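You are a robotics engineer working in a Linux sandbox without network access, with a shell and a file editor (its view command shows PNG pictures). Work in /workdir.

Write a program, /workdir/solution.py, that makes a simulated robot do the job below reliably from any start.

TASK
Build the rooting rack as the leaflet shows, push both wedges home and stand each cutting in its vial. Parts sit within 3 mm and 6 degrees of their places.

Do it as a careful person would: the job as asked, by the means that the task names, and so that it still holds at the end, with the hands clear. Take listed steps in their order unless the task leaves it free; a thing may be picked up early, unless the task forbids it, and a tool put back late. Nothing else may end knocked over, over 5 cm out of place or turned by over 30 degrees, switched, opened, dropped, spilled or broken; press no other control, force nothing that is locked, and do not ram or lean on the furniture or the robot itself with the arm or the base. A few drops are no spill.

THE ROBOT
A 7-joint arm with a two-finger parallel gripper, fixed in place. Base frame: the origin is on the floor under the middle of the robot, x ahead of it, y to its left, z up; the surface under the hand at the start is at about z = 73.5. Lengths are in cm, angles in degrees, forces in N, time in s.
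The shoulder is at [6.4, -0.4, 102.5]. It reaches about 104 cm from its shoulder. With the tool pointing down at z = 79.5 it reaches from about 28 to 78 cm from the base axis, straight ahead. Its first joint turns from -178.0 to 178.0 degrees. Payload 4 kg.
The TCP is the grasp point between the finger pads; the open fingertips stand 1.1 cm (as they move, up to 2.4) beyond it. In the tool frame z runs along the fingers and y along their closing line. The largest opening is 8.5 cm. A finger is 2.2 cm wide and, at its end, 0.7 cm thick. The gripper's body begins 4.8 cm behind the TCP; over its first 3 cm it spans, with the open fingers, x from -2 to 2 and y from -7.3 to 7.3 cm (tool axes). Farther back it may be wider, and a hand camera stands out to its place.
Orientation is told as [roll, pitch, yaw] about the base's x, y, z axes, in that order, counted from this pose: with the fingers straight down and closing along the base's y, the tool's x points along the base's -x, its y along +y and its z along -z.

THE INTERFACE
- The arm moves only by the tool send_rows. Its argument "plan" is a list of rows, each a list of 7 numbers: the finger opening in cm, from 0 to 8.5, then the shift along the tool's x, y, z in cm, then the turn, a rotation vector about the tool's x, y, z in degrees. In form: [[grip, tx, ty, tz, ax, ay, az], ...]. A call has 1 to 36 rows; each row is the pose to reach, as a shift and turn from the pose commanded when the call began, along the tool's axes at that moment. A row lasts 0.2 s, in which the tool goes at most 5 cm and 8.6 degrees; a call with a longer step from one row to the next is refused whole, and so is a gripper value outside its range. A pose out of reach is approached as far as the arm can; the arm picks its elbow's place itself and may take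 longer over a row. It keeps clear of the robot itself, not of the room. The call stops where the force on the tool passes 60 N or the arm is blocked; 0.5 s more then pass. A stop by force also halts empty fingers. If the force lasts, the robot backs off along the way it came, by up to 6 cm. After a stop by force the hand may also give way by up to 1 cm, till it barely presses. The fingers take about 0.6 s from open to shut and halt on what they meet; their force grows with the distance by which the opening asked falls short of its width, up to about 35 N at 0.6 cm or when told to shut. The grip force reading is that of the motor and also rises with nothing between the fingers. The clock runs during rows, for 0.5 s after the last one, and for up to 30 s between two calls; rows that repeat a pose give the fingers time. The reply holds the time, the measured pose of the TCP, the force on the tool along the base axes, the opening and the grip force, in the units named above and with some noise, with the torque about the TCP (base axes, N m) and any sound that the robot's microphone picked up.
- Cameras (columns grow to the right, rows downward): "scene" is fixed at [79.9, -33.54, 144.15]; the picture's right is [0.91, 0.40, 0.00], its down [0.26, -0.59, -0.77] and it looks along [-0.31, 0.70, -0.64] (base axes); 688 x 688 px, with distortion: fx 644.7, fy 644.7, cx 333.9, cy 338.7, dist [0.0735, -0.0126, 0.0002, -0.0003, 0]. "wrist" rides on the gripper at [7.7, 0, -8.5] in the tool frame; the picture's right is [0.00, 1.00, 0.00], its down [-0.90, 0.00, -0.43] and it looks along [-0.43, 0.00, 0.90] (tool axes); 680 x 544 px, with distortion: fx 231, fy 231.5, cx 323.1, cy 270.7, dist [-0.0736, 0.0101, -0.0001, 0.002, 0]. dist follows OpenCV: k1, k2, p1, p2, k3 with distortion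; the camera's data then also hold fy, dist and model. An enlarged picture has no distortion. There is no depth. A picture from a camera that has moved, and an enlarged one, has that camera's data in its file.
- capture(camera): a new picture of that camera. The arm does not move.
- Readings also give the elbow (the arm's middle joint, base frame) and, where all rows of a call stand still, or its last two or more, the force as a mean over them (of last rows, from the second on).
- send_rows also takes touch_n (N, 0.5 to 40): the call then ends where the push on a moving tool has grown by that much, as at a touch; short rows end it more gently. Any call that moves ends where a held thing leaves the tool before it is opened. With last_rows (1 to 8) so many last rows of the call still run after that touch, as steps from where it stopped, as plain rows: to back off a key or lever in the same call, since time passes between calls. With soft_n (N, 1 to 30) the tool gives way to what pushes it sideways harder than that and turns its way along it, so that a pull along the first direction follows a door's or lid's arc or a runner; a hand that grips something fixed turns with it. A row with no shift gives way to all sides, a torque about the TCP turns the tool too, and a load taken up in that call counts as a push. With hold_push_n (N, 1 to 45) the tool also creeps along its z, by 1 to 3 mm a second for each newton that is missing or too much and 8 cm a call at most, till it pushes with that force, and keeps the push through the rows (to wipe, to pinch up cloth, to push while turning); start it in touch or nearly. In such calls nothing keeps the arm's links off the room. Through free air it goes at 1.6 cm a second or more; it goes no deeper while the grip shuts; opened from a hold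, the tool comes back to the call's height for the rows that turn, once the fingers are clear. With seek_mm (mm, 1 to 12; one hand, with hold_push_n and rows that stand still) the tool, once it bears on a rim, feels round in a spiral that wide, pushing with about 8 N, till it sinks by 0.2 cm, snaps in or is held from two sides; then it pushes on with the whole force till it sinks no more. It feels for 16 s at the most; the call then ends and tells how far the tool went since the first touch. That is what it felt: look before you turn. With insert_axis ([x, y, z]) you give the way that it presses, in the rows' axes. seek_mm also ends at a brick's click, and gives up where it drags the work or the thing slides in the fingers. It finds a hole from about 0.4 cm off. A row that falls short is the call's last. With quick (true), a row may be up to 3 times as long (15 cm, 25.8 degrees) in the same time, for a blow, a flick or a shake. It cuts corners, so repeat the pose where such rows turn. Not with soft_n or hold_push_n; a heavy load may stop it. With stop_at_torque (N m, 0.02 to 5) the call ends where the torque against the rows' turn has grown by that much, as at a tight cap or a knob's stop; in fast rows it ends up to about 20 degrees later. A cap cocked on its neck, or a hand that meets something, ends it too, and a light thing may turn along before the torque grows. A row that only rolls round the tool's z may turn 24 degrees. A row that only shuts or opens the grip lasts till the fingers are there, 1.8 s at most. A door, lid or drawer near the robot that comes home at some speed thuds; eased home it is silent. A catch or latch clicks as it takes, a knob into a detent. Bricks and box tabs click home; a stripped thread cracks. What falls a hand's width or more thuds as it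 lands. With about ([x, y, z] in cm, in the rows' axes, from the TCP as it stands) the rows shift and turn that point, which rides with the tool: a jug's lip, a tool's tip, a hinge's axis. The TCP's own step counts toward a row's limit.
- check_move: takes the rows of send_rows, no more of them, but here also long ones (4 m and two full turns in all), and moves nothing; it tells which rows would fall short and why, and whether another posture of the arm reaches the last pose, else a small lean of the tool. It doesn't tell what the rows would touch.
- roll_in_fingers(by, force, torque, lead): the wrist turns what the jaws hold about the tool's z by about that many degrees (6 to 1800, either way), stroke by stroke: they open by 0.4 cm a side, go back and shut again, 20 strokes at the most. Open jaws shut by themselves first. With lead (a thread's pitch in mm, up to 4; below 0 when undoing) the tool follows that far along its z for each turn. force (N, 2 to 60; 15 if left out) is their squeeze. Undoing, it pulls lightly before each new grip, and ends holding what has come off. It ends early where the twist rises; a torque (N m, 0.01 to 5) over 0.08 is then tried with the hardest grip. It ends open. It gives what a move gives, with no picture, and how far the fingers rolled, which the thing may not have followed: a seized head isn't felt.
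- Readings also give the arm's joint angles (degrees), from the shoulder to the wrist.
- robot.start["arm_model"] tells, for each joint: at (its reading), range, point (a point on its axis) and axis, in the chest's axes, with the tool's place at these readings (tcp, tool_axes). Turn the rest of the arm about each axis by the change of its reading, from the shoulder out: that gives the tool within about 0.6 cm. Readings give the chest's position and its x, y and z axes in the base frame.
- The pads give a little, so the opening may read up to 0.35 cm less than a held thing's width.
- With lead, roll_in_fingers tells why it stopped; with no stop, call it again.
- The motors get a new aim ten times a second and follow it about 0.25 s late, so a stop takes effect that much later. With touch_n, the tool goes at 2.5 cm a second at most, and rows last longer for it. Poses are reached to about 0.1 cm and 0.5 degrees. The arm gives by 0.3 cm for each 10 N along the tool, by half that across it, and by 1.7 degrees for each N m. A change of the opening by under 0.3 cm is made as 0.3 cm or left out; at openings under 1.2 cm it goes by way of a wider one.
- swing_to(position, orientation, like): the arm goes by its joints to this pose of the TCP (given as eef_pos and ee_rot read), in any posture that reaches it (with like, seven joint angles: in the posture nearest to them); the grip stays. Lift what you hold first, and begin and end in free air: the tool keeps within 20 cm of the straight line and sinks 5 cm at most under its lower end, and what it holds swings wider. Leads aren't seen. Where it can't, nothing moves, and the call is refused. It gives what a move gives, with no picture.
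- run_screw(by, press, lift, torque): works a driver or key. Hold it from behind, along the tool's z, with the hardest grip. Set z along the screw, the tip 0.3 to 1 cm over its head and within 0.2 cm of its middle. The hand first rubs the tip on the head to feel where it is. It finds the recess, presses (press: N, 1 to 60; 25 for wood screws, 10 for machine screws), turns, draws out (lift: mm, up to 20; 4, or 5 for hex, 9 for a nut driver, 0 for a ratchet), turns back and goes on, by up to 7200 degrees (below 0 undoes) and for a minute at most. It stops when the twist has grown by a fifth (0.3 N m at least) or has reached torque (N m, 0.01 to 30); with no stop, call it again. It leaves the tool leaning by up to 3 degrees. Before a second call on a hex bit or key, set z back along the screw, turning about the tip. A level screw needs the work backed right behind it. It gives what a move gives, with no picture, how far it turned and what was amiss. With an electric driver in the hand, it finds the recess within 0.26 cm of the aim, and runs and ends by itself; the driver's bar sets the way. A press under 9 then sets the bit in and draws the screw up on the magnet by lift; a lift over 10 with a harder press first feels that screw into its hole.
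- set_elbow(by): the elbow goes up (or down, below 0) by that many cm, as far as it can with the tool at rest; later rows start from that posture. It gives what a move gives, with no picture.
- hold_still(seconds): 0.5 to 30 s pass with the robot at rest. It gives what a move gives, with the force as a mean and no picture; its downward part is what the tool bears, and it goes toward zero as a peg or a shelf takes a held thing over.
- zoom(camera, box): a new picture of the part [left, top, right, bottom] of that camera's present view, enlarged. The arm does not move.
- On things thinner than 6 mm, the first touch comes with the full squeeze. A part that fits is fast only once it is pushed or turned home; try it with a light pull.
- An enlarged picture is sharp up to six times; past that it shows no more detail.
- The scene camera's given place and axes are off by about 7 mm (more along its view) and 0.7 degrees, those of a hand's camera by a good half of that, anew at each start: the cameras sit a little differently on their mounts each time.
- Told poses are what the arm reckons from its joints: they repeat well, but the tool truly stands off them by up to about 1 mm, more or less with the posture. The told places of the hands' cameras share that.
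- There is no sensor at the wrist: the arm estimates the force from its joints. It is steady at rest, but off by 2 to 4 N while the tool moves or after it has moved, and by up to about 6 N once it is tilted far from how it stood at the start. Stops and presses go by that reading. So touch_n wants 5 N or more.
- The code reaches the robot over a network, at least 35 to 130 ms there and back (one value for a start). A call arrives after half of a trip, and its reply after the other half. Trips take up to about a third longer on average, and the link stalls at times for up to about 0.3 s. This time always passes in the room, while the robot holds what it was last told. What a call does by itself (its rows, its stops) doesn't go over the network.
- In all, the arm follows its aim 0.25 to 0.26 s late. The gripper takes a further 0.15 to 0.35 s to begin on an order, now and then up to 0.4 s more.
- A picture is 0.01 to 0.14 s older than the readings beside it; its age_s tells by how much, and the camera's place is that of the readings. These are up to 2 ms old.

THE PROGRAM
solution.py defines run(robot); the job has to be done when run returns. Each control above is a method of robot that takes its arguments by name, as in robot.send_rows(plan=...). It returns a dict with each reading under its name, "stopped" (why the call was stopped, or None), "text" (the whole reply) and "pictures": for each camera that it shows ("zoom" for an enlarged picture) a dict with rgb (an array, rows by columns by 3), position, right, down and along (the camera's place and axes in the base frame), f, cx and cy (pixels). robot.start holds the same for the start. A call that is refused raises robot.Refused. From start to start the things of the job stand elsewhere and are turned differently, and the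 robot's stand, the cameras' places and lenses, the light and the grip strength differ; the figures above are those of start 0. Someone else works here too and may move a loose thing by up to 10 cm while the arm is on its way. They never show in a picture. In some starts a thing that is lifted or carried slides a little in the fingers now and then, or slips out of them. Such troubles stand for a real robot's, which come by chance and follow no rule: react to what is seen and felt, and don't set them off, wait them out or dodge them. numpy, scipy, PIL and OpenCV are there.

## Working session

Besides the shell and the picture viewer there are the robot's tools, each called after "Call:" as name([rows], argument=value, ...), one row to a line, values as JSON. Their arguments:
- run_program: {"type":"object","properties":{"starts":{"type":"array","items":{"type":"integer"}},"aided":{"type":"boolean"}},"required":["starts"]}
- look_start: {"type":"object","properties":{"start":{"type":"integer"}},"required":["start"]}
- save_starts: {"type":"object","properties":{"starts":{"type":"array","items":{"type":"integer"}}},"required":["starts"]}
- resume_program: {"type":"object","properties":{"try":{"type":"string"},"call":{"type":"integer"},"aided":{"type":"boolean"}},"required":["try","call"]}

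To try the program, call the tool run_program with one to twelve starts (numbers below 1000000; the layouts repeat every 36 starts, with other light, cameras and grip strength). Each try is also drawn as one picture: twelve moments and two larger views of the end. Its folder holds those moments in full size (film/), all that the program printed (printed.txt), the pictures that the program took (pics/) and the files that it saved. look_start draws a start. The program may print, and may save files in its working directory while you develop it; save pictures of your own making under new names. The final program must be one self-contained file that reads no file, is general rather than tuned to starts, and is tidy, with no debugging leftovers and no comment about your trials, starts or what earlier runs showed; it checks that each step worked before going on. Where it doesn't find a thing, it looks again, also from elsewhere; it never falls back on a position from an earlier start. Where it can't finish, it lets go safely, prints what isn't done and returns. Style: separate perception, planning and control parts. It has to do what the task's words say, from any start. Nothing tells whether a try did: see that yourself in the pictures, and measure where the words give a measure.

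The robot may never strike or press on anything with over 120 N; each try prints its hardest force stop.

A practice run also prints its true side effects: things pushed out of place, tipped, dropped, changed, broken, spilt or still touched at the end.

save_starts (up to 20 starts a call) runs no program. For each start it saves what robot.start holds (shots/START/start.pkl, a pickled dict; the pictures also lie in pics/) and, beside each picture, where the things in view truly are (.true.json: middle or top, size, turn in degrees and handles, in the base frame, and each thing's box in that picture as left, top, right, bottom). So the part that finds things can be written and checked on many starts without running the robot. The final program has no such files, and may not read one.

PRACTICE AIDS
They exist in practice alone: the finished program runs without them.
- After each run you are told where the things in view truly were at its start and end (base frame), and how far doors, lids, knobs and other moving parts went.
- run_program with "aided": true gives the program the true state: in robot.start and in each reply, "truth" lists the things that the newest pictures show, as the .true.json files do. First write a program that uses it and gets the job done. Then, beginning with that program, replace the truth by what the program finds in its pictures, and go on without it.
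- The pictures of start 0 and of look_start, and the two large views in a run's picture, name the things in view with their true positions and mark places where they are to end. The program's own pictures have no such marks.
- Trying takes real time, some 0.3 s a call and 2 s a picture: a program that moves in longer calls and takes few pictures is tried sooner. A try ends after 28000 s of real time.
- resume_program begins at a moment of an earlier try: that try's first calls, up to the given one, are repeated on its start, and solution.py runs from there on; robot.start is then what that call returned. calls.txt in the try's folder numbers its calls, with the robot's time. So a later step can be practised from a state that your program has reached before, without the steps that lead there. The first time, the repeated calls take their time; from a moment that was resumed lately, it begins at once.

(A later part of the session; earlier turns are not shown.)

```bash
cd /workdir; cat src/00_geometry.py src/10_kit.py src/12_kinds.py
```

```text
"""Builds the rooting rack: cheeks, slate, top rail, wedges, vials and cuttings, in that order.

Lengths are in cm and angles in degrees. Poses are 4 x 4 matrices in the board frame: its origin
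lies on the work board under the middle of the rack, x runs along the rack to the right, y away
from the robot and z up.
"""
import itertools
from contextlib import suppress
from dataclasses import dataclass, field, replace
from functools import cached_property, lru_cache

import cv2
import numpy as np
from numpy.linalg import inv, norm
from scipy import ndimage
from scipy.signal import find_peaks
from scipy.sparse.csgraph import dijkstra
from scipy.spatial.transform import Rotation

# ==================================================================================================
# Geometry
# ==================================================================================================

X, Y, Z = np.eye(3)


def unit(v):
    v = np.asarray(v, float)
    return v / (norm(v, axis=-1, keepdims=True) + 1e-12)


def rigid(rotation=np.eye(3), position=(0, 0, 0)):
    pose = np.eye(4)
    pose[:3, :3], pose[:3, 3] = rotation, position
    return pose


def shift(*position):
    return rigid(position=np.ravel(position))


def turn(axis, angle):
    return rigid(Rotation.from_rotvec(unit(axis) * angle, degrees=True).as_matrix())


def twist(step):
    """The pose for a shift and a rotation vector, six numbers in all; or poses for rows of them."""
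    step = np.asarray(step, float)
    pose = np.tile(np.eye(4), (*step.shape[:-1], 1, 1))
    pose[..., :3, :3] = Rotation.from_rotvec(step[..., 3:], degrees=True).as_matrix()
    pose[..., :3, 3] = step[..., :3]
    return pose


def untwist(pose):
    return np.r_[pose[:3, 3], Rotation.from_matrix(pose[:3, :3]).as_rotvec(degrees=True)]


def frame(position, z, x):
    """The pose with the given z axis whose x axis comes nearest to the given one."""
    z = unit(z)
    x = unit(x - z * np.dot(z, x))
    return rigid(np.c_[x, np.cross(z, x), z], position)


def apply(pose, points):
    return np.asarray(points, float) @ pose[:3, :3].T + pose[:3, 3]


def heading(angle):
    return np.array([np.cos(np.radians(angle)), np.sin(np.radians(angle)), 0.0])


def bearing(v):
    return np.degrees(np.arctan2(v[1], v[0]))


def wrapped(angle):
    return (angle + 180) % 360 - 180


def angle_between(a, b):
    return np.degrees(np.arccos(np.clip(np.dot(unit(a), unit(b)), -1, 1)))


def gap(a, b):
    """The distance and the angle between two poses."""
    step = untwist(inv(a) @ b)
    return norm(step[:3]), norm(step[3:])


class Solid:
    """A box, or a cylinder about its own z axis."""

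    def __init__(self, pose, half, is_round=False):
        self.pose, self.half, self.is_round = pose, np.asarray(half, float), is_round

    def moved(self, pose):
        return Solid(pose @ self.pose, self.half, self.is_round)

    def swollen(self, by):
        return Solid(self.pose, self.half + by, self.is_round)

    @cached_property
    def inverse(self):
        return inv(self.pose)

    def distance(self, points):
        """Signed distance of points from the surface."""
        q = np.abs(apply(self.inverse, points))
        if self.is_round:
            out = np.stack([np.hypot(q[..., 0], q[..., 1]), q[..., 2]], -1) - self.half[1:]
        else:
            out = q - self.half
        return norm(np.maximum(out, 0), axis=-1) + np.minimum(out.max(-1), 0)

    def hides(self, eye, points):
        """Which of the points (one to a row) lie behind this solid as seen from the eye."""
        rays, to_centre = points - eye, self.pose[:3, 3] - eye
        hidden = (np.maximum(rays @ to_centre, 0) ** 2 >= np.einsum("ij,ij->i", rays, rays)
                  * (to_centre @ to_centre - self.half @ self.half))
        origin, half = apply(self.inverse, eye), self.half - 0.03
        ray = rays[hidden] @ self.inverse[:3, :3].T + 1e-9
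        a, b = (-half - origin) / ray, (half - origin) / ray
        enter, leave = np.minimum(a, b).max(1), np.maximum(a, b).min(1)
        if self.is_round:
            square = (ray[:, :2] ** 2).sum(1)
            nearest = -(ray[:, :2] @ origin[:2]) / square
            room = nearest ** 2 - (origin[:2] @ origin[:2] - half[0] ** 2) / square
            chord = np.where(room > 0, np.sqrt(np.abs(room)), -1)
            enter, leave = np.maximum(enter, nearest - chord), np.minimum(leave, nearest + chord)
        hidden[hidden] = (enter < leave) & (enter < 1) & (leave > 0)
        return hidden

    def skin(self, spacing):
        """Points spread over the surface."""
        ticks = [np.linspace(-h, h, int(np.ceil(2 * h / spacing)) + 1) for h in self.half]
        if self.is_round:
            count = max(6, int(2 * np.pi * self.half[0] / spacing) + 1)
            ring = self.half[0] * heading_fan(count)
            points = np.vstack([ring + z * Z for z in ticks[2]] + [ticks[2][[0, -1], None] * Z])
        else:
            points = np.stack(np.meshgrid(*ticks), -1).reshape(-1, 3)
            points = points[(np.abs(points) > self.half - 1e-6).any(1)]
        return apply(self.pose, points)


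def heading_fan(count):
    return np.array([heading(a) for a in np.arange(count) * 360 / count])


def moved(solids, pose):
    return [solid.moved(pose) for solid in solids]


def distance_from(solids, points):
    return np.min([solid.distance(points) for solid in solids], 0)


def box(x, y, z):
    """A box between the given (low, high) bounds."""
    bounds = np.array([x, y, z], float)
    return Solid(shift(bounds.mean(1)), np.abs(bounds[:, 1] - bounds[:, 0]) / 2)


def post(radius, z, x=0.0, y=0.0):
    return Solid(shift(x, y, np.mean(z)), (radius, radius, (z[1] - z[0]) / 2), True)


def span(half):
    return -half, half


PIECE = 7  # points to a piece of edge


def line(a, b, length=1.2):
    """A straight edge cut into pieces of about the given length, without its very ends."""
    a, b = np.asarray(a, float), np.asarray(b, float)
    count, end = max(1, round(norm(b - a) / length)), min(0.2, 0.15 / norm(b - a))
    return a + np.linspace(end, 1 - end, count * PIECE).reshape(count, PIECE, 1) * (b - a)


def circle(radius, z, x=0.0, y=0.0, count=12):
    return (radius * heading_fan(count * PIECE) + (x, y, z)).reshape(count, PIECE, 3)


def outline(corners, length=1.2):
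    return np.vstack([line(a, b, length) for a, b in zip(corners, np.roll(corners, -1, 0))])


def rectangle(x, y, z, length=1.2):
    corners = [(x[0], y[0], z), (x[1], y[0], z), (x[1], y[1], z), (x[0], y[1], z)]
    return outline(np.array(corners), length)


def prism(corners, half_depth, length=1.2):
    """The edges of a flat figure extruded to both sides by the vector half_depth."""
    corners = np.array(corners, float)
    return np.vstack([outline(corners + half_depth, length), outline(corners - half_depth, length)]
                     + [line(c - half_depth, c + half_depth, length) for c in corners])


def block(x, half_y, z, length=0.6):
    """The edges of a box."""
    corners = (x[0], 0, z[0]), (x[1], 0, z[0]), (x[1], 0, z[1]), (x[0], 0, z[1])
    return prism(corners, half_y * Y, length)


@dataclass
class Shape:
    """A rigid thing in its own frame."""
    edges: np.ndarray                            # pieces of its sharp edges
    solids: list                                 # the room that it takes up
    rods: list = field(default_factory=list)     # (radius, from z, to z) of its round sides
    opaque: list = None                          # the solids that hide things; all, if not given

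    def __post_init__(self):
        self.opaque = self.solids if self.opaque is None else self.opaque
        self.skin = np.vstack([solid.skin(0.7) for solid in self.solids])

    def pieces(self, eye):
        """The edges and, as seen from the eye, the contours of the round sides."""
        pieces, away = [self.edges], norm(eye[:2])
        for radius, low, high in self.rods:
            if away > 1.2 * radius:
                for side in span(np.degrees(np.arccos(radius / away))):
                    foot = radius * heading(bearing(eye) + side)
                    pieces.append(line(foot + low * Z, foot + high * Z, 0.7))
        return np.vstack(pieces)


# ==================================================================================================
# The kit and the hand
# ==================================================================================================

BOARD_HEIGHT = 74.4                    # over the floor, roughly; it is measured at the start
BOARD_X, BOARD_Y, TABLE_Z = (-44, 44), (-23.5, 9), -0.9
BASE_TOP, RAIL_SEAT, RAIL_TOP, SOCKET_FLOOR = 2.0, 8.0, 9.0, 0.8
MORTISE_X, SOCKETS_X, SLOT_Y = 13.8, (-9.6, -3.2, 3.2, 9.6), -3.5
VIAL_RADIUS, VIAL_LENGTH = 1.4, 11.0
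RINGS = list(itertools.product((-31.0, -23.5), (-7.5, -16.0)))
TUBES = list(itertools.product((23.5, 32.0), (-7.5, -16.0)))
CHEEK_RESTS = (shift(-22.5, 1.5, 1.36), shift(22.5, 1.5, 1.36))
SLATE_REST, RAIL_REST = shift(-33.5, 2.5, 0.4), shift(0, -17.5, 1.2)


def pierced_top(half_width, z):
    """The top edges that the base and the rail share: outline, mortises and round holes."""
    return np.vstack([rectangle(span(17), span(half_width), z, 2.0)]
                     + [rectangle((x - 0.64, x + 0.64), span(1.64), z) for x in span(MORTISE_X)]
                     + [circle(1.46, z, x, count=10) for x in SOCKETS_X])


def mirrored(half_profile):
    return [(0, y, z) for y, z in half_profile] + [(0, -y, z) for y, z in half_profile[::-1]]


BASE = Shape(np.vstack([pierced_top(4.5, BASE_TOP),
                        rectangle(span(4.54), (SLOT_Y - 0.29, SLOT_Y + 0.29), BASE_TOP)]),
             [box(span(17), span(4.5), (0, BASE_TOP))])
FIXTURES = Shape(
    np.vstack([circle(r, 1.2, x, y, 8) for x, y in RINGS for r in (1.48, 2.0)]
              + [circle(r, 5.4, x, y, 8) for x, y in TUBES for r in (1.1, 1.7)]),
    [post(2.0, (0, 1.2), x, y) for x, y in RINGS] + [post(1.7, (0, 5.4), x, y) for x, y in TUBES]
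    + [box((x - 1.7, x + 1.7), (-1.3, 4.3), (0, 1.2)) for x in span(22.5)]
    + [box((-39.05, -27.95), (1.3, 3.7), (0, 1.2))]
    + [box((x - 0.5, x + 0.5), (-20.7, -14.3), (0, 1.2)) for x in span(6.4)])

# Origins: a cheek's amid its lower shoulders, a cutting's under its collar, the others' underneath.
CHEEK = Shape(
    np.vstack([prism(mirrored([(2.67, 0.03), (2.67, 5.97)]), 0.57 * X, 0.9),
               prism(mirrored([(1.6, -1), (1.6, 0)]), 0.6 * X, 0.6),
               prism(mirrored([(1.6, 6), (1.6, 8.6)]), 0.6 * X, 0.6),
               prism(mirrored([(0.64, 7), (0.64, 7.86)]), 0.6 * X, 0.6),
               rectangle(span(0.45), span(1.45), 8.75, 0.6)]),
    [box(span(0.6), span(2.7), (0, 6)), box(span(0.6), span(1.6), (-1.15, 8.75))],
    opaque=[box(span(0.58), span(2.68), (0.02, 5.98)), box(span(0.6), span(1.6), (-1, 8.6))])
SLATE = Shape(block(span(4.5), 0.25, (0, 4), 0.9), [box(span(4.5), span(0.25), (0, 4))])
LETTERING = box(span(3.6), span(0.25), (2.0, 3.1))  # on both faces
UPSIDE_DOWN = shift(4 * Z) @ turn(Y, 180)
RAIL = Shape(np.vstack([pierced_top(2.5, 1.0), rectangle(span(17), span(2.5), 0.0, 2.0)]),
             [box(span(17), span(2.5), (0, 1))])
WEDGE_HEAD = box((-2.2, -0.4), span(0.6), (0, 2))
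WEDGE = Shape(
    np.vstack([block((-2.18, -0.42), 0.58, (0.02, 1.98)), block((-0.4, 2.0), 0.6, (0, 0.8)),
               outline(np.array(mirrored([(0.4, 0.2), (0.4, 0.6)])) + 2.2 * X, 0.6)]),
    [WEDGE_HEAD, box(span(2.2), span(0.6), (0, 0.8))],
    opaque=[WEDGE_HEAD.swollen(-0.02), box((-0.5, 2.0), span(0.6), (0, 0.8)),
            box((1.9, 2.2), span(0.4), (0.2, 0.6))])
VIAL = Shape(
    np.vstack([circle(r, z)
               for r, z in ((1.4, 11), (1.2, 11), (1.08, 10.89), (1.08, 0.4), (1.4, 0.2))]),
    [post(VIAL_RADIUS, (0, VIAL_LENGTH))], [(1.4, 0.2, 11), (1.08, 0.4, 10.89)], [])
VIAL_ENDS = Shape(np.vstack([VIAL.edges, circle(1.2, 0)]), VIAL.solids, [], [])
END_FOR_END = shift(VIAL_LENGTH * Z) @ turn(Y, 180)
CORK = [post(1.45, (0, 1.3)), post(1.35, (1.2, 1.4)), post(1.05, (-0.9, 0))]
STEM = post(0.2, (-5, 5.2))
LEAF_FAN = [box(span(2.2), span(0.7), (3.2, 6.0)), box(span(1.2), span(0.7), (6.0, 7.9))]
CUTTING = Shape(
    np.vstack([circle(r, z) for r, z in ((1.35, 1.4), (1.45, 1.3), (1.45, 0), (0.93, -1))]),
    [*CORK, STEM, *LEAF_FAN],
    [(1.45, 0, 1.3), (1.05, -0.88, 0), (0.2, -4.8, -1), (0.2, 1.4, 3.0)], [*CORK, STEM])
LEAFLET = Shape(rectangle(span(21), (0, 29.7), 0.0, 2.5), [box(span(21), (-0.5, 29.7), (-0.8, 0))])
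LEAFLET_LEAN = shift(0, 0, -0.3) @ turn(X, 60)

PAD_LENGTH = 3.75
FINGERS_DOWN = np.diag([-1.0, 1.0, -1.0])   # the tool's axes at zero roll, pitch and yaw


def fingertip(opening):
    """How far the fingertips stand beyond the TCP; the fingers swing on links."""
    return np.sqrt(5.715 ** 2 - (opening / 2 - 0.52) ** 2) - 3.28


def link(a, b, half_width, half_thickness):
    a, b = np.array(a, float), np.array(b, float)
    return Solid(frame((a + b) / 2, b - a, X), (half_width, half_thickness, norm(b - a) / 2 + 0.5))


@lru_cache(maxsize=None)
def hand_solids(opening):
    """The hand in the tool frame, pads first."""
    tip, half = fingertip(opening), opening / 2
    crank = np.interp(opening, (0, 4, 8.5), (5.7, 6.3, 6.3)), -6.3 - 0.29 * opening
    finger = [box(span(1.1), (half, half + 0.7), (tip - PAD_LENGTH, tip)),
              box(span(0.75), (half + 0.7, half + 1.35), (tip - 4.2, tip - 0.65)),
              box(span(1.4), (half + 0.15, half + 2.5), (tip - 5.6, tip - 3.9)),
              link((0, half + 2.5, tip - 5), (0, *crank), 1.7, 0.65),
              link((0, half + 0.75, tip - 4.6), (0, 1.27, -7.9), 1.95, 0.6),
              link((0, 3.5, -8.6), (0, *crank), 0.6, 0.8)]
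    return [part.moved(turn(Z, side)) for part in finger for side in (0, 180)] + [
        box(span(1.5), span(2.6), (-7, -4.8)), box(span(1.5), span(4.2), (-10.2, -6.8)),
        post(3.8, (-24, -10.1)), box((-5.7, -3.4), span(1.4), (-12.5, -8.2)),
        box((3.5, 8), span(4.8), (-17.7, -13.9)), box((3.5, 7), span(0.7), (-13.3, -10.2)),
        box((6.2, 9.9), span(1.4), (-11.7, -8.1))]


@lru_cache(maxsize=None)
def hand_skin(opening):
    return np.vstack([solid.skin(0.6 if k < 4 else 1.5)
                      for k, solid in enumerate(hand_solids(opening))])


@dataclass
class Pinch:
    """A place on a part where two opposite faces can be gripped."""
    centre: tuple
    across: np.ndarray
    width: float
    depths: tuple       # how far past the centre the fingertips may reach, best first
    cost: float = 0.0


@dataclass(eq=False)
class Kind:
    """A sort of part: its shape, its colours, how it comes to rest and where it can be held."""
    name: str
    shape: Shape
    colours: list       # (colour, the solids of that colour)
    rests: list         # poses on level ground, up to a shift and a turn about the vertical
    pinches: list
    turns: int = 1      # so many turns about its own z axis look alike; 0 for any
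    slack: tuple = 0, 0  # how far it strays from such a rest: height, tilt
    is_soft: bool = False
    tumbles: tuple = ()  # further rests that a fall may leave it in


def lying(axis, angle, height):
    return shift(0, 0, height) @ turn(axis, angle)


def all_round(z, width, depths, cost=0.0):
    return [Pinch((0, 0, z), heading(angle), width, depths, cost) for angle in range(0, 180, 15)]


CHEEKS = Kind("cheek", CHEEK, [("wood", CHEEK.solids)], [lying(Y, 90, 0.6)],
              [Pinch((0, 0, 6.4), X, 1.2, (1.2,)), Pinch((0, 0, 7.8), Y, 3.2, (1.3, 0.5), 1.0),
               Pinch((0, 0, 5.0), Y, 5.4, (1.0, 0.3, -0.2), 1.5)], 2)
SLATES = Kind("slate", SLATE, [("slate", [SLATE.solids[0].swollen(0.2)])],
              [np.eye(4), lying(X, 90, 0.25), lying(Y, 90, 4.5), lying(Y, -90, 4.5)],
              [*(Pinch((x, 0, 3.0), Y, 0.5, (1.1,), 0.3 * abs(x)) for x in (0, -2, 2)),
               *(Pinch((x, 0, 1.0), Y, 0.5, (1.1,), 5.0) for x in (0, -2, 2)),
               Pinch((0, 0, 2.0), Z, 4.0, (0.0, -0.4, -0.63, -0.92), 2.0)])
RAILS = Kind("top rail", RAIL, [("wood", RAIL.solids)], [np.eye(4)],
             [Pinch((x, 0, 0.5), Y, 5.0, (0.9, 0.3), 0.4 * abs(x)) for x in (0, -2, 2)], 2)
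WEDGES = Kind("wedge", WEDGE, [("walnut", WEDGE.solids)],
              [np.eye(4), lying(X, 90, 0.6), lying(X, -90, 0.6), lying(Y, -90, 2.2)],
              [Pinch((-1.75, 0, 1.2), Y, 1.2, (0.8, 0.4, 0.0)),
               Pinch((-0.9, 0, 1.3), Y, 1.2, (0.2,), 1.5),
               *(Pinch((x, 0, 0.6), Y, 1.2, (0.3, 0.0), 2.0) for x in (-1, 0, 1, 1.8)),
               Pinch((0, 0, 0.6), X, 4.4, (0.35, 0.2), 3.0),
               Pinch((-1.3, 0, 1), Z, 2.0, (0.2, -0.42), 2.0),
               Pinch((-1.0, 0, 1), Z, 2.0, (0.2, -0.2), 2.0)],
              tumbles=(lying(Y, 180, 2.0), lying(Y, 153.4, 1.6)))
VIALS = Kind("vial", VIAL, [("glass", VIAL.solids)], [np.eye(4), lying(X, 90, VIAL_RADIUS)],
             [*all_round(9.8, 2.8, (1.1, 0.5)), *all_round(6.5, 2.8, (1.0, 0.5), 2.0),
              *all_round(2.6, 2.8, (0.8,), 4.0)], 0)
CUTTINGS = {
    colour: Kind(f"{colour} cutting", CUTTING, [(colour, LEAF_FAN), ("wood", CORK)],
                 [lying(X, 96, 1.55)],
                 all_round(1.3, 2.9, (0.7, 0.4))
                 + [Pinch((x, 0, 0.2), Z, 2.45, (-0.35,), 3.0 + abs(x)) for x in (0, -0.5, 0.5)],
                 0, (0.15, 8), True)
    for colour in ("purple", "green", "red", "yellow")}


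@dataclass(eq=False)
class Part:
    kind: Kind
    pose: np.ndarray = None     # None while its whereabouts are unknown
    fitted: bool = False        # whether it is in its place in the rack
    hints: tuple = ()           # poses near which it may be, while it is lost
    evidence: float = 0.0       # how much speaks for it lying this way round and not the other

    def lose(self):
        self.pose, self.hints = None, (self.pose,)

    @property
    def solids(self):
        return [] if self.pose is None else moved(self.kind.shape.solids, self.pose)

    @property
    def hiders(self):
        return [] if self.pose is None else moved(self.kind.shape.opaque, self.pose)

    @property
    def points(self):
        return apply(self.pose, self.kind.shape.skin)


@dataclass
class Seat:
    """A place in the rack."""
    name: str
    kind: Kind
    pose: np.ndarray
    entry: np.ndarray           # from where the part is let go back to where it starts to go in
    mouths: list                # the points to watch as it goes in, in the part's frame
    short: tuple = 0, 0, 0      # from its place to where it is let go, if it is pressed home after
    part: Part = None           # the part that sits in it

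    def poses(self, base):
        count = self.kind.turns or 24
        return np.array([base @ self.pose @ turn(Z, 360 * k / count) for k in range(count)])

    def goals(self, base):
        return self.poses(base @ shift(self.short))

    def miss(self, base, pose):
        """How far the middle of a part at this pose is from its place, and how far it is turned."""
        middle = self.kind.shape.skin.mean(0) * Z
        distance = norm(apply(pose, middle) - apply(base @ self.pose, middle))
        if self.kind.turns:
            return distance, min(gap(goal, pose)[1] for goal in self.poses(base))
        return distance, angle_between(pose[:3, 2], Z)

    def takes(self, base, pose):
        distance, angle = self.miss(base, pose)
        return distance < 0.35 + 1.35 * norm(self.short) and angle < 6


def rack_seats(leaf_order):
    """The rack's places in the leaflet's order."""
    sides = (("left", -1), ("right", 1))
    return [
        *(Seat(f"{name} cheek", CHEEKS, shift(side * MORTISE_X, 0, BASE_TOP), 1.15 * Z, [2 * Z])
          for name, side in sides),
        Seat("slate", SLATES, shift(0, SLOT_Y, SOCKET_FLOOR), (BASE_TOP - SOCKET_FLOOR) * Z,
             [2 * Z]),
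        Seat("top rail", RAILS, shift(0, 0, RAIL_SEAT), 2.75 * Z,
             [x * X + 2 * Z for x in span(MORTISE_X)]),
        *(Seat(f"{name} wedge", WEDGES, shift(side * 14.0, 0, RAIL_TOP) @ turn(Z, 90 + 90 * side),
               0.9 * side * X, [-X], 1.7 * side * X) for name, side in sides),
        *(Seat(f"vial {k + 1}", VIALS, shift(x, 0, SOCKET_FLOOR), (RAIL_TOP - SOCKET_FLOOR) * Z,
               [11 * Z]) for k, x in enumerate(SOCKETS_X)),
        *(Seat(f"{colour} cutting", CUTTINGS[colour], shift(x, 0, SOCKET_FLOOR + VIAL_LENGTH),
               4.8 * Z, [Z]) for colour, x in zip(leaf_order, SOCKETS_X))]


ABOVE_VIALS = 12.5  # the height at which the hand passes over everything loose
BLANKET = box(span(70), (-70, 32), (-5, ABOVE_VIALS - 2.8))
OFF_TABLE = [box(span(70), (-60, -26.2), span(30)), box((52, 70), span(60), span(30)),
             box((-70, -52), span(60), span(30))]


class Bench:
    """What is known of the things on the table."""

    GROUND = [box(BOARD_X, BOARD_Y, (-3, 0)), box(span(70), (-25, 70), (-5, TABLE_Z))]
    FENCE = [box(span(5), (-30, 70), (-5, 90)).moved(shift(x, 0, 0)) for x in span(74)]

    def __init__(self):
        self.base, self.leaflet, self.reference = np.eye(4), None, None
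        self.parts = [*(Part(CHEEKS, rest) for rest in CHEEK_RESTS), Part(SLATES, SLATE_REST),
                      Part(RAILS, RAIL_REST), *map(Part, [WEDGES] * 2 + [VIALS] * 4),
                      *map(Part, CUTTINGS.values())]

    def of(self, kinds):
        return [part for part in self.parts if not kinds or part.kind in kinds]

    def loose(self, *kinds):
        return [part for part in self.of(kinds) if not part.fitted]

    def known(self, *kinds):
        return [part for part in self.loose(*kinds) if part.pose is not None]

    def fitted(self, *kinds):
        return [part for part in self.of(kinds) if part.fitted]

    def lost(self):
        """The parts to look for, the plainest to see first."""
        return sorted((part for part in self.parts if part.pose is None),
                      key=lambda part: (part.kind is VIALS, part.kind is WEDGES))

    def accept(self, seat, part):
        part.pose = min(seat.poses(self.base), key=lambda pose: gap(pose, part.pose)[1])
        part.fitted, seat.part = True, part

    def rack(self, *without):
        return [*moved(BASE.solids, self.base),
                *(solid for part in self.fitted() if part not in without for solid in part.solids)]

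    def rack_top(self):
        """The parts into which the next part goes, as one shape."""
        pieces = [(part.kind.shape, part.pose) for part in self.fitted(CHEEKS, RAILS, VIALS)]
        pieces += [] if self.fitted(RAILS) else [(BASE, self.base)]
        return Shape(np.vstack([apply(pose, shape.edges) for shape, pose in pieces]),
                     [solid for shape, pose in pieces for solid in moved(shape.opaque, pose)])

    def move_rack(self, by):
        self.base = by @ self.base
        for part in self.fitted():
            part.pose = by @ part.pose

    def clutter(self, *without):
        """Everything else that stands about; glass, which topples, gets a wider berth."""
        return [*self.FENCE, *FIXTURES.solids, *moved(LEAFLET.solids, self.leaflet),
                *(solid.swollen(0.4 * (part.kind is VIALS)) for part in self.loose()
                  if part not in without for solid in part.solids)]

    def solids(self, *without):
        return [*self.GROUND, *self.rack(*without), *self.clutter(*without)]

    def obstacles(self, *without):
        """What a travelling hand avoids; loose things may have been moved to anywhere."""
        return [BLANKET, *self.solids(*without)]

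    def hiders(self, *without):
        return [*moved(BASE.solids, self.base), *FIXTURES.solids,
                *(solid for part in self.parts if part not in without for solid in part.hiders)]
```

```bash
cd /workdir; cat src/20_fitting.py src/22_board.py src/24_finding.py
```

```text
# ==================================================================================================
# Perception: pictures and edge fitting
# ==================================================================================================

class View:
    """A picture with its camera, and the hand as it stood then."""

    def __init__(self, picture, camera, reading):
        self.rgb = np.asarray(picture["rgb"], np.float32)
        self.size = np.array(self.rgb.shape[1::-1])
        self.focal = np.array([picture["f"], picture.get("fy", picture["f"])])
        self.centre = np.array([picture["cx"], picture["cy"]]) - 0.5
        self.distortion = picture.get("dist", np.zeros(5))
        axes = Rotation.from_matrix(np.c_[picture["right"], picture["down"], picture["along"]])
        self.told = rigid(axes.as_matrix(), picture["position"]), told_tool(reading)
        self.name, self.opening = camera, round(reading["grip_width"], 1)
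        self.camera, self.tool = self.told

    def locate(self, board, mount_error):
        """Puts the view into the board frame."""
        self.camera, self.tool = inv(board) @ self.told[0] @ mount_error, inv(board) @ self.told[1]
        return self

    def silhouette(self, solids):
        mask = np.zeros(self.rgb.shape[:2], np.uint8)
        for solid in solids:
            local = apply(inv(self.camera), solid.skin(1.5))
            local = local[(local[:, 2] > 1) & (norm(local[:, :2], axis=1) < 2.3 * local[:, 2])]
            if len(local):
                cv2.fillConvexPoly(mask, cv2.convexHull(np.int32(np.rint(self.pixels(local)))), 1)
        return mask

    @property
    def eye(self):
        return self.camera[:3, 3]

    def pixels(self, local):
        """Where points given in the camera's axes appear."""
        k1, k2, p1, p2, k3 = self.distortion
        xy = np.clip(local[..., :2] / np.maximum(local[..., 2:], 1e-3), -2.5, 2.5)
        x, y = xy[..., 0], xy[..., 1]
        r2 = x * x + y * y
        radial = 1 + r2 * (k1 + r2 * (k2 + r2 * k3))
        return np.stack([x * radial + 2 * p1 * x * y + p2 * (r2 + 2 * x * x),
                         y * radial + 2 * p2 * x * y + p1 * (r2 + 2 * y * y)],
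                        -1) * self.focal + self.centre

    def project(self, points):
        return self.pixels(apply(inv(self.camera), points))

    def shows(self, points, hiders=()):
        """Which points lie inside the picture, and neither behind the hand nor behind a hider."""
        local = apply(inv(self.camera), points)
        uv = self.pixels(local)
        seen = (local[..., 2] > 2) & (uv > 3).all(-1) & (uv < self.size - 4).all(-1)
        hand = hand_solids(self.opening)
        if self.name == "wrist":  # it sees all that is between the fingers, and not its own housing
            hand = hand_solids(self.opening + 0.4)[:-4]
        for solid in [*(solid.swollen(0.08) for solid in moved(hand, self.tool)), *hiders]:
            seen[seen] = ~solid.hides(self.eye, points[seen])
        return seen


def told_tool(reading):
    rotation = Rotation.from_euler("xyz", reading["ee_rot"], degrees=True).as_matrix()
    return rigid(rotation @ FINGERS_DOWN, reading["eef_pos"])


def sample(image, uv):
    """The image's values at the given pixels."""
    flat = np.asarray(uv, np.float32).reshape(-1, 2)
    padded = np.resize(flat, (-(-len(flat) // 1024), 1024, 2))
    values = cv2.remap(image, padded, None, cv2.INTER_LINEAR, borderMode=cv2.BORDER_REPLICATE)
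    return values.reshape(padded.size // 2, -1)[:len(flat)].reshape(uv.shape[:-1] + image.shape[2:])


def visible_pieces(view, shape, pose, hiders=()):
    """The pieces of a shape's edges that a view shows in full."""
    pieces = shape.pieces(apply(inv(pose), view.eye))
    probes = apply(pose, pieces[:, ::3])
    seen = view.shows(probes, [*hiders, *moved(shape.opaque, pose)]).all(1)
    ends = view.project(probes)
    return pieces[seen & (norm(ends[:, 0] - ends[:, -1], axis=1) > 1.5)]


REACH = 40      # samples to either side of a model edge
CONTRAST = 7.0  # grey levels of an edge that is just plain to see


def scan_edges(view, curves, x, spread):
    """Looks for the picture's edges across each model piece.

    Gives how each piece moves with the parameters and, for each place across it, where the nearest
    edge is and how plain; all in samples, whose size in pixels comes last.
    """
    uv = view.pixels(curves(x))
    normal = unit(np.gradient(uv, axis=1)[..., ::-1] * (1, -1))
    rate = np.stack([((view.pixels(curves(x + step)) - uv) * normal).sum(-1).mean(1) / 1e-3
                     for step in 1e-3 * np.eye(len(x))], 1)
    size = np.maximum(0.6, 2.5 * norm(rate * spread, axis=1) / REACH)
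    across = size[:, None, None] * np.arange(-REACH, REACH + 1)
    profile = sample(view.rgb, uv[:, :, None] + normal[:, :, None] * across[..., None]).mean(1)
    slope = 3.0 * norm(ndimage.gaussian_filter1d(profile, 1.5, axis=1, order=1), axis=2)
    before, after = np.roll(slope, 1, 1), np.roll(slope, -1, 1)
    peak = ((slope > before) & (slope >= after) & (slope > 0.5 * CONTRAST)
            & (slope > 0.3 * ndimage.maximum_filter1d(slope, 11, axis=1)))
    peak[:, [0, -1]], slope[:, [0, -1]] = True, 0
    place = np.arange(-REACH, REACH + 1) + np.clip(
        0.5 * (before - after) / (before - 2 * slope + after - 1e-9), -0.5, 0.5)
    nearest = tuple(ndimage.distance_transform_edt(~peak, (1e3, 1), False, True))
    plain = slope ** 2 / (slope ** 2 + CONTRAST ** 2)
    return rate / size[:, None], place[nearest], plain[nearest], size


def align(sightings, spread, guesses=120, rounds=3, trust=3.0):
    """Finds the parameters that lay model edges on the pictures' edges.

    A sighting is a view and a function from the parameters to edge pieces in that camera's axes.
    The parameters are expected within about their spread of zero; the more trust in that, the less
    they follow weak evidence. Gives them, and the share of the pieces that an edge supports.
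    """
    spread, random = np.asarray(spread, float), np.random.default_rng(0)
    x, support = np.zeros(len(spread)), 0.0
    for narrow in 0.3 ** np.arange(rounds):
        scans = [scan_edges(view, curves, x, spread * narrow)
                 for view, curves in sightings]
        rate, place, plain, _ = (np.concatenate(column) for column in zip(*scans))
        rows, prior = np.arange(len(rate)), np.diag(trust / spread ** 2)
        moments = (rate[:, :, None] * rate[:, None, :]).reshape(len(rate), -1)
        steps = random.normal(size=(guesses if narrow == 1 else 12, len(x))) * spread * narrow
        steps[0] = 0
        for width in (7, 5, 4, 3, 2, 1.6, 1.6, 1.6):
            offset = steps @ rate.T
            at = np.clip(np.rint(offset).astype(int) + REACH, 0, 2 * REACH)
            miss = place[rows, at] - offset
            weight = plain[rows, at] * np.exp(-0.5 * (miss / width) ** 2)
            stiffness = (weight @ moments).reshape(-1, len(x), len(x)) + prior
            pull = (weight * miss) @ rate - (x + steps) @ prior
            steps += np.linalg.solve(stiffness, pull[..., None])[..., 0]
        best = np.argmax(weight.sum(1) - 0.5 * (((x + steps) / spread) ** 2).sum(1))
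        x, support = x + steps[best], weight[best].mean()
    return x, support


def fit_pose(views, shape, pose, spread, hiders=(), axes=None, **search):
    """Refines a shape's pose; gives it with its support, which is NaN if too little is in view.

    The spread is the expected error along and about the axes of the pose `axes`, which by default
    is the shape's own. A zero holds that freedom still.
    """
    axes, spread = pose if axes is None else axes, np.asarray(spread, float)
    free = np.eye(6)[spread > 0]

    def posed(x):
        return axes @ twist(x @ free) @ inv(axes) @ pose

    def sighting(view, pieces):
        return view, lambda x: apply(inv(view.camera) @ posed(x), pieces)

    shown = [(view, visible_pieces(view, shape, pose, hiders)) for view in views]
    sightings = [sighting(view, pieces) for view, pieces in shown if len(pieces)]
    if sum(len(pieces) for _, pieces in shown) < 8:
        return pose, np.nan
    x, support = align(sightings, spread[spread > 0], **search)
    return posed(x), support


def best_fit(fits):
    """The first of several (pose, support), unless a later one is clearly better."""
    return max(enumerate(fits), key=lambda fit: np.nan_to_num(fit[1][1]) - 0.06 * bool(fit[0]))[1]


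# ==================================================================================================
# Perception: the work board and the wrist camera's true mount
# ==================================================================================================

def greenness(rgb):
    """A hue measure that shade leaves alone: high on the board and on glass, low on wood."""
    return np.log((rgb[..., 1] + 6) / (rgb[..., 0] + 6))


def ground_grid(x, y, z, cell):
    xs, ys = np.arange(x[0], x[1] + 1e-6, cell), np.arange(y[0], y[1] + 1e-6, cell)
    return np.stack([*np.meshgrid(xs, ys), np.full((len(ys), len(xs)), float(z))], -1)


def guess_board(views):
    """The board's rough pose in the robot's frame, from its pattern of green and wood."""
    cell, best = 0.8, (-np.inf, None)
    ground = ground_grid((-60, 140), (-130, 130), BOARD_HEIGHT + 1, cell)
    maps = []
    for view in views:
        seen, hue = view.shows(ground), sample(greenness(view.rgb), view.project(ground))
        local = [cv2.blur(np.float32(a), (21, 21)) for a in (hue * seen, seen)]
        maps.append(np.clip(hue - local[0] / (local[1] + 1e-3), -0.12, 0.12) * seen)
    evidence, patch = np.float32(sum(maps)), ground_grid(span(52), span(52), 0.5, cell)
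    wood = [*BASE.solids, box(span(17), (-20, -15), (0, 2)), *FIXTURES.solids]
    plan = np.where(box(BOARD_X, BOARD_Y, span(2)).distance(patch) < 0, 1.0, -1.0)
    plan[np.min([solid.distance(patch) for solid in wood], 0) < 0] = -1.0
    plan = np.float32(plan - cv2.blur(plan, (21, 21)))
    middle = (len(plan) - 1) / 2
    for yaw in range(0, 360, 2):
        spin = cv2.getRotationMatrix2D((middle, middle), -yaw, 1)
        match = cv2.filter2D(evidence, -1, cv2.warpAffine(plan, spin, plan.shape))
        match[ground @ heading(yaw + 90) < 30] = -np.inf  # the rack faces the robot
        at = np.unravel_index(np.argmax(match), match.shape)
        if match[at] > best[0]:
            best = match[at], shift(*ground[at][:2], BOARD_HEIGHT) @ turn(Z, yaw)
    return best[1]


LANDMARKS = Shape(np.vstack([BASE.edges, FIXTURES.edges, apply(RAIL_REST, pierced_top(2.5, 1.0))]),
                  [*BASE.solids, *FIXTURES.solids, RAIL.solids[0].moved(RAIL_REST),
                   *(s.moved(rest) for rest in CHEEK_RESTS for s in CHEEK.solids)])


def calibrate(views):
    """Fits the board's pose and the camera's mount at once, to wrist views from all round.

    Gives the correction to either, and the support.
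    """
    def corrections(x):
        return twist(np.r_[x[:3], 0, 0, x[3]]), twist(x[4:])

    def sighting(view, pieces):
        def curves(x):
            board, mount = corrections(x)
            return apply(inv(view.camera @ mount) @ board, pieces)
        return view, curves

    shown = [(view, visible_pieces(view, LANDMARKS, np.eye(4))) for view in views]
    x, support = align([sighting(view, pieces) for view, pieces in shown if len(pieces)],
                       [0.4] * 10, guesses=30, rounds=4)
    return *corrections(x), support


def scene_mount(views):
    """The correction to the scene camera's pose; the board's edges repeat, hence many guesses."""
    seen, _ = best_fit(
        fit_pose(views, LANDMARKS, shift(x, y, 0), (0.9, 0.9, 0.9, 0.6, 0.6, 0.6), rounds=4)
        for x in (0, -1.4, 1.4, -2.8, 2.8) for y in (0, -2, 2))
    return inv(seen @ views[0].camera) @ views[0].camera


# ==================================================================================================
# Perception: finding loose parts
# ==================================================================================================

# Ranges of log(green / red), log(blue / green) and log(brightness), all relative to the board.
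PALETTE = {"purple": ((-0.8, -0.08), (0.24, 2), (-2, 1)),
           "green": ((0.22, 2), (-2, -0.12), (-2, 1)),
           "red": ((-3, -0.52), (-0.2, 1), (-2, 1)),
           "yellow": ((-0.16, 0.12), (-3, -0.42), (-1, 1)),
           "wood": ((-0.42, -0.14), (-0.6, -0.13), (-0.8, 1)),
           "shaded wood": ((-0.42, -0.22), (-0.65, -0.33), (-0.8, 0.1)),
           "walnut": ((-0.45, -0.12), (-0.17, 0.18), (-2, -0.12)),
           "slate": ((-0.14, 0.04), (0.06, 0.26), (-2, -0.2))}
BOARD_TILES = [box((x - 0.2, x + 11.2), (y - 0.2, y + 11), (-0.1, 0))
               for x in range(*BOARD_X, 11) for y in np.linspace(*BOARD_Y, 3, endpoint=False)]
LEVELS, CELL, SLICE = (0.4, 1.0, 1.6, 4.0, 7.0, 10.0), 0.4, 0.5


def board_colour(views):
    ground = ground_grid(BOARD_X, BOARD_Y, 0, 1.5).reshape(-1, 3)
    return np.median(np.vstack([sample(view.rgb, view.project(ground))[
        view.shows(ground, LANDMARKS.solids)] for view in views]), 0)


def colour_map(view, colour, reference):
    """How much each pixel is of the colour, from 0 to 1."""
    smooth = cv2.GaussianBlur(view.rgb, (0, 0), 0.7)
    light = np.log((smooth + 4) / (reference + 4), dtype=np.float32)
    hues = light[..., 1] - light[..., 0], light[..., 2] - light[..., 1], light.max(2)
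    if colour == "glass":  # a streak that is greener than what lies behind it
        behind = cv2.morphologyEx(hues[0], cv2.MORPH_OPEN, np.ones((51, 51)))
        board = view.silhouette(BOARD_TILES) > view.silhouette([BASE.solids[0].swollen(-0.1)])
        behind[board] = np.maximum(behind[board], 0)
        return np.clip((hues[0] - behind - 0.03) / 0.05, 0, 1) * (hues[0] < 0.3) * (hues[1] > -0.2)
    inside = [np.minimum(hue - low, high - hue) for hue, (low, high) in zip(hues, PALETTE[colour])]
    share = np.clip(0.5 + np.min(inside, 0) / 0.06, 0, 1)
    return np.maximum(share, hues[2] < -1.1) if colour == "walnut" else share  # black in the shade


def ground_height(points):
    return np.where(box(BOARD_X, BOARD_Y, span(99)).distance(points) < 0, 0.0, TABLE_Z)


class Finder:
    """Finds parts in several views: their colours vote for places, their edges settle the pose."""

    def __init__(self, views, reference, hiders):
        self.views, self.reference = views, reference
        self.tall = [solid for solid in hiders if solid.pose[2, 3] > 2]
        self.ground = ground_grid((-56, 56), (-28, 36), 0, CELL)
        self.ground[..., 2] = ground_height(self.ground)
        self.sights = {level: self.sight(level) for level in LEVELS}
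        self.maps, self.layers = {}, {}

    def colour_maps(self, colour):
        if colour not in self.maps:
            self.maps[colour] = [colour_map(view, colour, self.reference) for view in self.views]
        return self.maps[colour]

    def sight(self, level):
        """For each view, where the places at a height over the ground show in it, and how well."""
        points = self.ground + level * Z
        return [(np.float32(view.project(points)), np.float32(
            view.shows(points, self.tall) * np.maximum(0, unit(view.eye - points)[..., 2])))
            for view in self.views]

    def layer(self, colour, level):
        """For each place at a height over the ground, the share of views that show the colour."""
        if (colour, level) not in self.layers:
            pixels, weights = zip(*self.sights.get(level) or self.sight(level))
            votes = sum(weight * sample(image, uv)
                        for image, uv, weight in zip(self.colour_maps(colour), pixels, weights))
            self.layers[colour, level] = np.float32(votes / (sum(weights) + 0.2))
        return self.layers[colour, level]

    def room(self, solids, level):
        """For each place at a height over the ground, how far off the solids are."""
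        points = (self.ground + level * Z).reshape(-1, 1, 3)
        return clearance(points, solids, 0.3).reshape(self.ground.shape[:2])

    def votes(self, kind, rest, taken):
        """How well the colours agree with the kind resting like this, at each place."""
        reach = CELL * np.ceil((np.abs(apply(rest, kind.shape.skin)[:, :2]).max() + 1.5) / CELL)
        patch, shares = ground_grid(span(reach), span(reach), 0, CELL), []
        for colour, solids in kind.colours:
            depth = np.stack([distance_from(moved(solids, rest), patch + z * Z) for z in LEVELS])
            inside = depth < 0
            around = (depth > 0.4) & (depth < 1.2) & inside.any((1, 2), keepdims=True)
            kernels = np.float32(inside / inside.sum() - 0.7 * around / around.sum())
            shares.append(sum(cv2.filter2D(self.layer(colour, z) * ~taken(z), -1, kernel)
                              for z, kernel in zip(LEVELS, kernels) if kernel.any()))
        return np.prod(np.maximum(shares, 0), 0) ** (1 / len(shares))

    def guesses(self, kind, solids):
        """The poses with most votes, in room that the solids leave free."""
        best, taken = [], lru_cache(lambda level: self.room(solids, level) < 0.2)
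        for rest in (*kind.rests, *kind.tumbles):
            found, alike = [], kind.turns == 0 and rest[2, 2] > 0.9
            for yaw in [0] if alike else range(0, 360, 12):
                votes = self.votes(kind, turn(Z, yaw) @ rest, taken)
                for _ in range(5 if alike else 1):
                    at = np.unravel_index(np.argmax(votes), votes.shape)
                    found.append((votes[at], shift(self.ground[at]) @ turn(Z, yaw) @ rest))
                    votes[norm(self.ground - self.ground[at], axis=2) < 1.2] = 0
            best += sorted(found, key=lambda guess: -guess[0])[:12 // len(kind.rests)]
        around = 1.2 * np.array([X, -X, Y, -Y])  # at the board's edge, it may rest on either level
        return [(votes, shift((height - ground_height(pose[:3, 3])) * Z) @ pose)
                for votes, pose in best if votes > 0.06
                for height in set(ground_height(pose[:3, 3] + around))]

    def find(self, kind, solids, hiders):
        """The likeliest pose of one more part of the kind, and how sure that is."""
        best = None, 0.0
        for _ in range(4):
            for votes, guess in self.guesses(kind, solids):
                pose, support = settle_pose(self.views, kind, guess, 0.35, 6, hiders)
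                if support * votes ** 0.25 > best[1]:
                    best = pose, support * votes ** 0.25
                solids = solids + moved(kind.shape.solids, guess)  # this place has had its turn
            if best[1] > 0.35:
                break
        return best

    def near(self, kind, pose, hiders):
        """The same for a part that may be close to a given pose, resting or not."""
        spread = 0.3, 0.3, 0.3, 4, 4, 4 if kind.turns else 0
        pose, support = fit_pose(self.views, kind.shape, pose, spread, hiders)
        share = colour_share(self.views, Part(kind, pose), self.reference, hiders)
        return pose, support * (0.6 if share < 0.1 else 1)

    def askew(self, kind, solids, hiders, hints):
        """The same for a part that has fallen onto something, and may lie at any slant."""
        for view, image in zip(self.views, self.colour_maps("wood")):
            table = view.silhouette(BOARD_TILES) == 0
            image[table] *= colour_map(view, "shaded wood", self.reference)[table].clip(0.3)
        self.discount("wood", hiders)
        swarm = Swarm(self, kind, solids)

        def fit(pose):
            for reach, tilt in (0.5, 10), (0.2, 3):
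                spread = reach, reach, reach, tilt, tilt, tilt if kind.turns else 0
                pose, support = fit_pose(self.views, kind.shape, pose, spread, hiders,
                                         pose @ swarm.middle, guesses=60)
            votes = swarm.votes(pose[None]).clip(0)[0]
            return pose, 0.8 * np.nan_to_num(support) * votes ** 0.25  # free poses fit too easily

        def variants(pose):
            return [pose @ swarm.middle @ turn(axis, angle) @ shift(slide) @ inv(swarm.middle)
                    for axis, angle in ((X, 0), (X, 180), (Y, 180), (X, 12), (X, -12))
                    for slide in (0 * X, X, -X, Z, -Z)]

        starts = [*swarm.leaders(), *(start for hint in hints for start in variants(hint))]
        pose, _ = max(map(fit, starts), key=lambda found: found[1])
        return max(map(fit, variants(pose)), key=lambda found: found[1])

    def discount(self, colour, solids):
        """Keeps what is known to be there from voting for something else."""
        for view, image in zip(self.views, self.colour_maps(colour)):
            image[view.silhouette([solid.swollen(0.2) for solid in solids]) > 0] *= 0.3
        self.layers = {key: layer for key, layer in self.layers.items() if key[0] != colour}


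class Swarm:
    """Poses of any slant that lie on whatever is under them, and climb towards a kind's colours."""

    def __init__(self, finder, kind, solids):
        self.ground, self.random = finder.ground, np.random.default_rng(0)
        self.middle = shift(kind.shape.skin.mean(0))
        self.skin = self.random.permutation(kind.shape.skin)[:100]
        levels = np.arange(SLICE / 2, 10, SLICE)
        self.cells = np.array([self.ground + z * Z for z in levels])
        free = np.array([finder.room(solids, z) > 0 for z in levels])
        self.floor = self.ground[..., 2] + SLICE * (~free).cumprod(0).sum(0)
        cloud = self.random.uniform(self.skin.min(0) - 1.5, self.skin.max(0) + 1.5, (20000, 3))
        self.probes = []
        for colour, bodies in kind.colours:
            depth = distance_from(bodies, cloud)
            self.probes.append((free * np.array([finder.layer(colour, z) for z in levels]),
                                cloud[depth < 0][:70], cloud[(depth > 0.4) & (depth < 1.2)][:90]))

    def cell(self, points):
        """The indices of the cells in which the points lie."""
        steps = np.rint((points - self.ground[0, 0]) / CELL).astype(int)
        row, column = (steps[..., 1 - axis].clip(0, self.floor.shape[axis] - 1) for axis in (0, 1))
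        level = (points[..., 2] - self.ground[row, column, 2]) // SLICE
        return level.astype(int).clip(0, len(self.cells) - 1), row, column

    def votes(self, poses):
        return np.min([volume[self.cell(carried(poses, inside))].mean(1)
                       - 0.7 * volume[self.cell(carried(poses, around))].mean(1)
                       for volume, inside, around in self.probes], 0)

    def leaders(self, count=400, broods=10):
        """The distinct poses that do best after some rounds of trial and error."""
        volume = self.probes[0][0]
        odds = (volume - 0.8 * ndimage.uniform_filter(volume, (1, 25, 25))).clip(1e-6).ravel() ** 3
        places = self.random.choice(self.cells.reshape(-1, 3), count, p=odds / odds.sum())
        poses = twist(np.c_[places, Rotation.random(count, self.random).as_rotvec(degrees=True)])
        for scale in np.geomspace(1.5, 0.25, 12):
            steps = self.random.normal(size=(count * broods, 6)) * scale * (1, 1, 1, 20, 20, 20)
            steps[::broods] = 0
            poses = poses.repeat(broods, 0) @ twist(steps)
            skins = carried(poses @ inv(self.middle), self.skin)
            poses[:, 2, 3] += (self.floor[self.cell(skins)[1:]] - skins[..., 2]).max(1)
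            merits = self.votes(poses @ inv(self.middle)) - 0.03 * poses[:, 2, 3]
            fittest = broods * np.arange(count) + merits.reshape(count, broods).argmax(1)
            poses = poses[fittest[np.argsort(-merits[fittest])]]
        leaders = []
        for pose in poses:
            if len(leaders) < 40 and all(max(np.divide(gap(pose, other), (1.2, 15))) > 1
                                         for other in leaders):
                leaders.append(pose)
        return leaders @ inv(self.middle)


def settle_pose(views, kind, pose, reach, yaw, hiders):
    """Fits a resting part that is expected within a reach and a yaw of the given pose."""
    (height, tilt), axis = kind.slack, pose[:3, 2]
    upright = abs(axis[2]) > 0.9
    axes = frame((pose @ kind.shape.solids[0].pose)[:3, 3], Z, pose[:3, 0] if upright else axis)
    spread = np.array([reach, reach, height, tilt, tilt, yaw], float)
    if kind.turns == 0:
        spread[5 if upright else 3] = 0
    pose, support = fit_pose(views, kind.shape, pose, spread, hiders, axes, guesses=40)
    body = apply(pose, kind.shape.solids[0].skin(0.3))
    sunk = ground_height(body.mean(0)) - body[:, 2].min()
    if height and sunk > 0.05:  # a single camera judges distance poorly
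        spread[2] = 0
        return fit_pose(views, kind.shape, shift(sunk * Z) @ pose, spread, hiders, axes, guesses=40)
    return pose, support


def other_rests(kind, pose):
    """The poses that can be mistaken for this one from afar: any rest, at the same place."""
    middle, level_axis = kind.shape.skin.mean(0), pose[:3, np.argmin(np.abs(pose[2, :3]))]
    place = apply(pose, middle) * (1, 1, 0)
    for rest, yaw in itertools.product((*kind.rests, *kind.tumbles), range(0, 360, 90)):
        turned = turn(Z, bearing(level_axis) + yaw) @ rest
        yield shift(place + ground_height(place) * Z - apply(turned, middle) * (1, 1, 0)) @ turned


def right_way_round(views, pose, hiders):
    """How much better the ends of a vial fit than they would the other way round."""
    spread = 0.08, 0.08, 0.15, 0.4, 0.4, 0
    as_is, reversed_ = (fit_pose(views, VIAL_ENDS, way, spread, hiders, way @ shift(5.5 * Z))[1]
                        for way in (pose, pose @ END_FOR_END))
    return np.nan_to_num(as_is - reversed_)


def lettering_up(views, pose, hiders):
    """A slate's pose, turned so that the pale band lies where the lettering belongs."""
    def paleness(way):
        band = apply(way, LETTERING.skin(0.3))
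        solids = [*hiders, SLATE.solids[0].swollen(-0.05).moved(way)]
        greys = np.vstack([sample(view.rgb, view.project(band))[view.shows(band, solids)]
                           for view in views])
        return greys.mean() if len(greys) else np.nan

    pose = max(pose, pose @ UPSIDE_DOWN, key=paleness)
    return pose if pose[0, 0] > 0 else pose @ turn(Z, 180)


def held_pose(views, shape, expected, pads, hiders):
    """Fits a gripped part, which may have slid along the pads and swung between them."""
    def fit(pose, reach, swing, **search):
        return fit_pose(views, shape, pose, (reach, 0.1, reach, 0.3, swing, 0.3), hiders, pads,
                        **search)

    def refined(pose):
        pose, support = fit(pose, 0.12, 1, trust=100)
        count = sum(len(visible_pieces(view, shape, pose, hiders)) for view in views)
        return np.nan_to_num(support - 0.28) * count, support, pose

    def bar(*rivals):  # the less plausible a pose, the more it has to show
        return 3 + 1.25 * max(0, *(rival[0] for rival in rivals))

    still, eased = refined(expected), refined(fit(expected, 0.25, 3, trust=30)[0])
    best, needed = eased if eased[0] > bar(still) else still, bar(still, eased)
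    for swing, slide, aside in itertools.product((0, -15, 15, -30, 30, -48, 48), (0, 0.8, 1.6),
                                                 (0, -0.7, 0.7)):
        if swing and (aside or best[1] > 0.62):
            continue
        start = pads @ shift(aside, 0, slide) @ turn(Y, swing) @ inv(pads) @ expected
        other = refined(fit(start, 0.5, 8, trust=15, guesses=300)[0])
        away = norm(apply(other[2], shape.skin) - apply(expected, shape.skin), axis=1).max()
        slid = (other[2] @ inv(expected) @ pads - pads)[:3, 3]  # things slide downwards
        astray = max(0, norm(slid[:2]) - 0.3) + max(0, slid[2] - 0.15)
        merit = other[0] - gap(other[2], expected)[1] / 8 - 8 * astray
        if merit > needed and away > 0.3:
            best, needed = other, merit
    return best[2], best[1]


def colour_share(views, part, reference, hiders):
    """How much of the place where a part should be shows its colour; NaN if that is out of view."""
    colour, solids = part.kind.colours[0]
    core = np.vstack([solid.swollen(-0.5 * solid.half).skin(0.4) for solid in solids])
    points = apply(part.pose, core)
    shares = np.concatenate([sample(colour_map(view, colour, reference), view.project(points))[
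        view.shows(points, hiders)] for view in views])
    return shares.mean() if len(shares) > 0.6 * len(points) else np.nan
```

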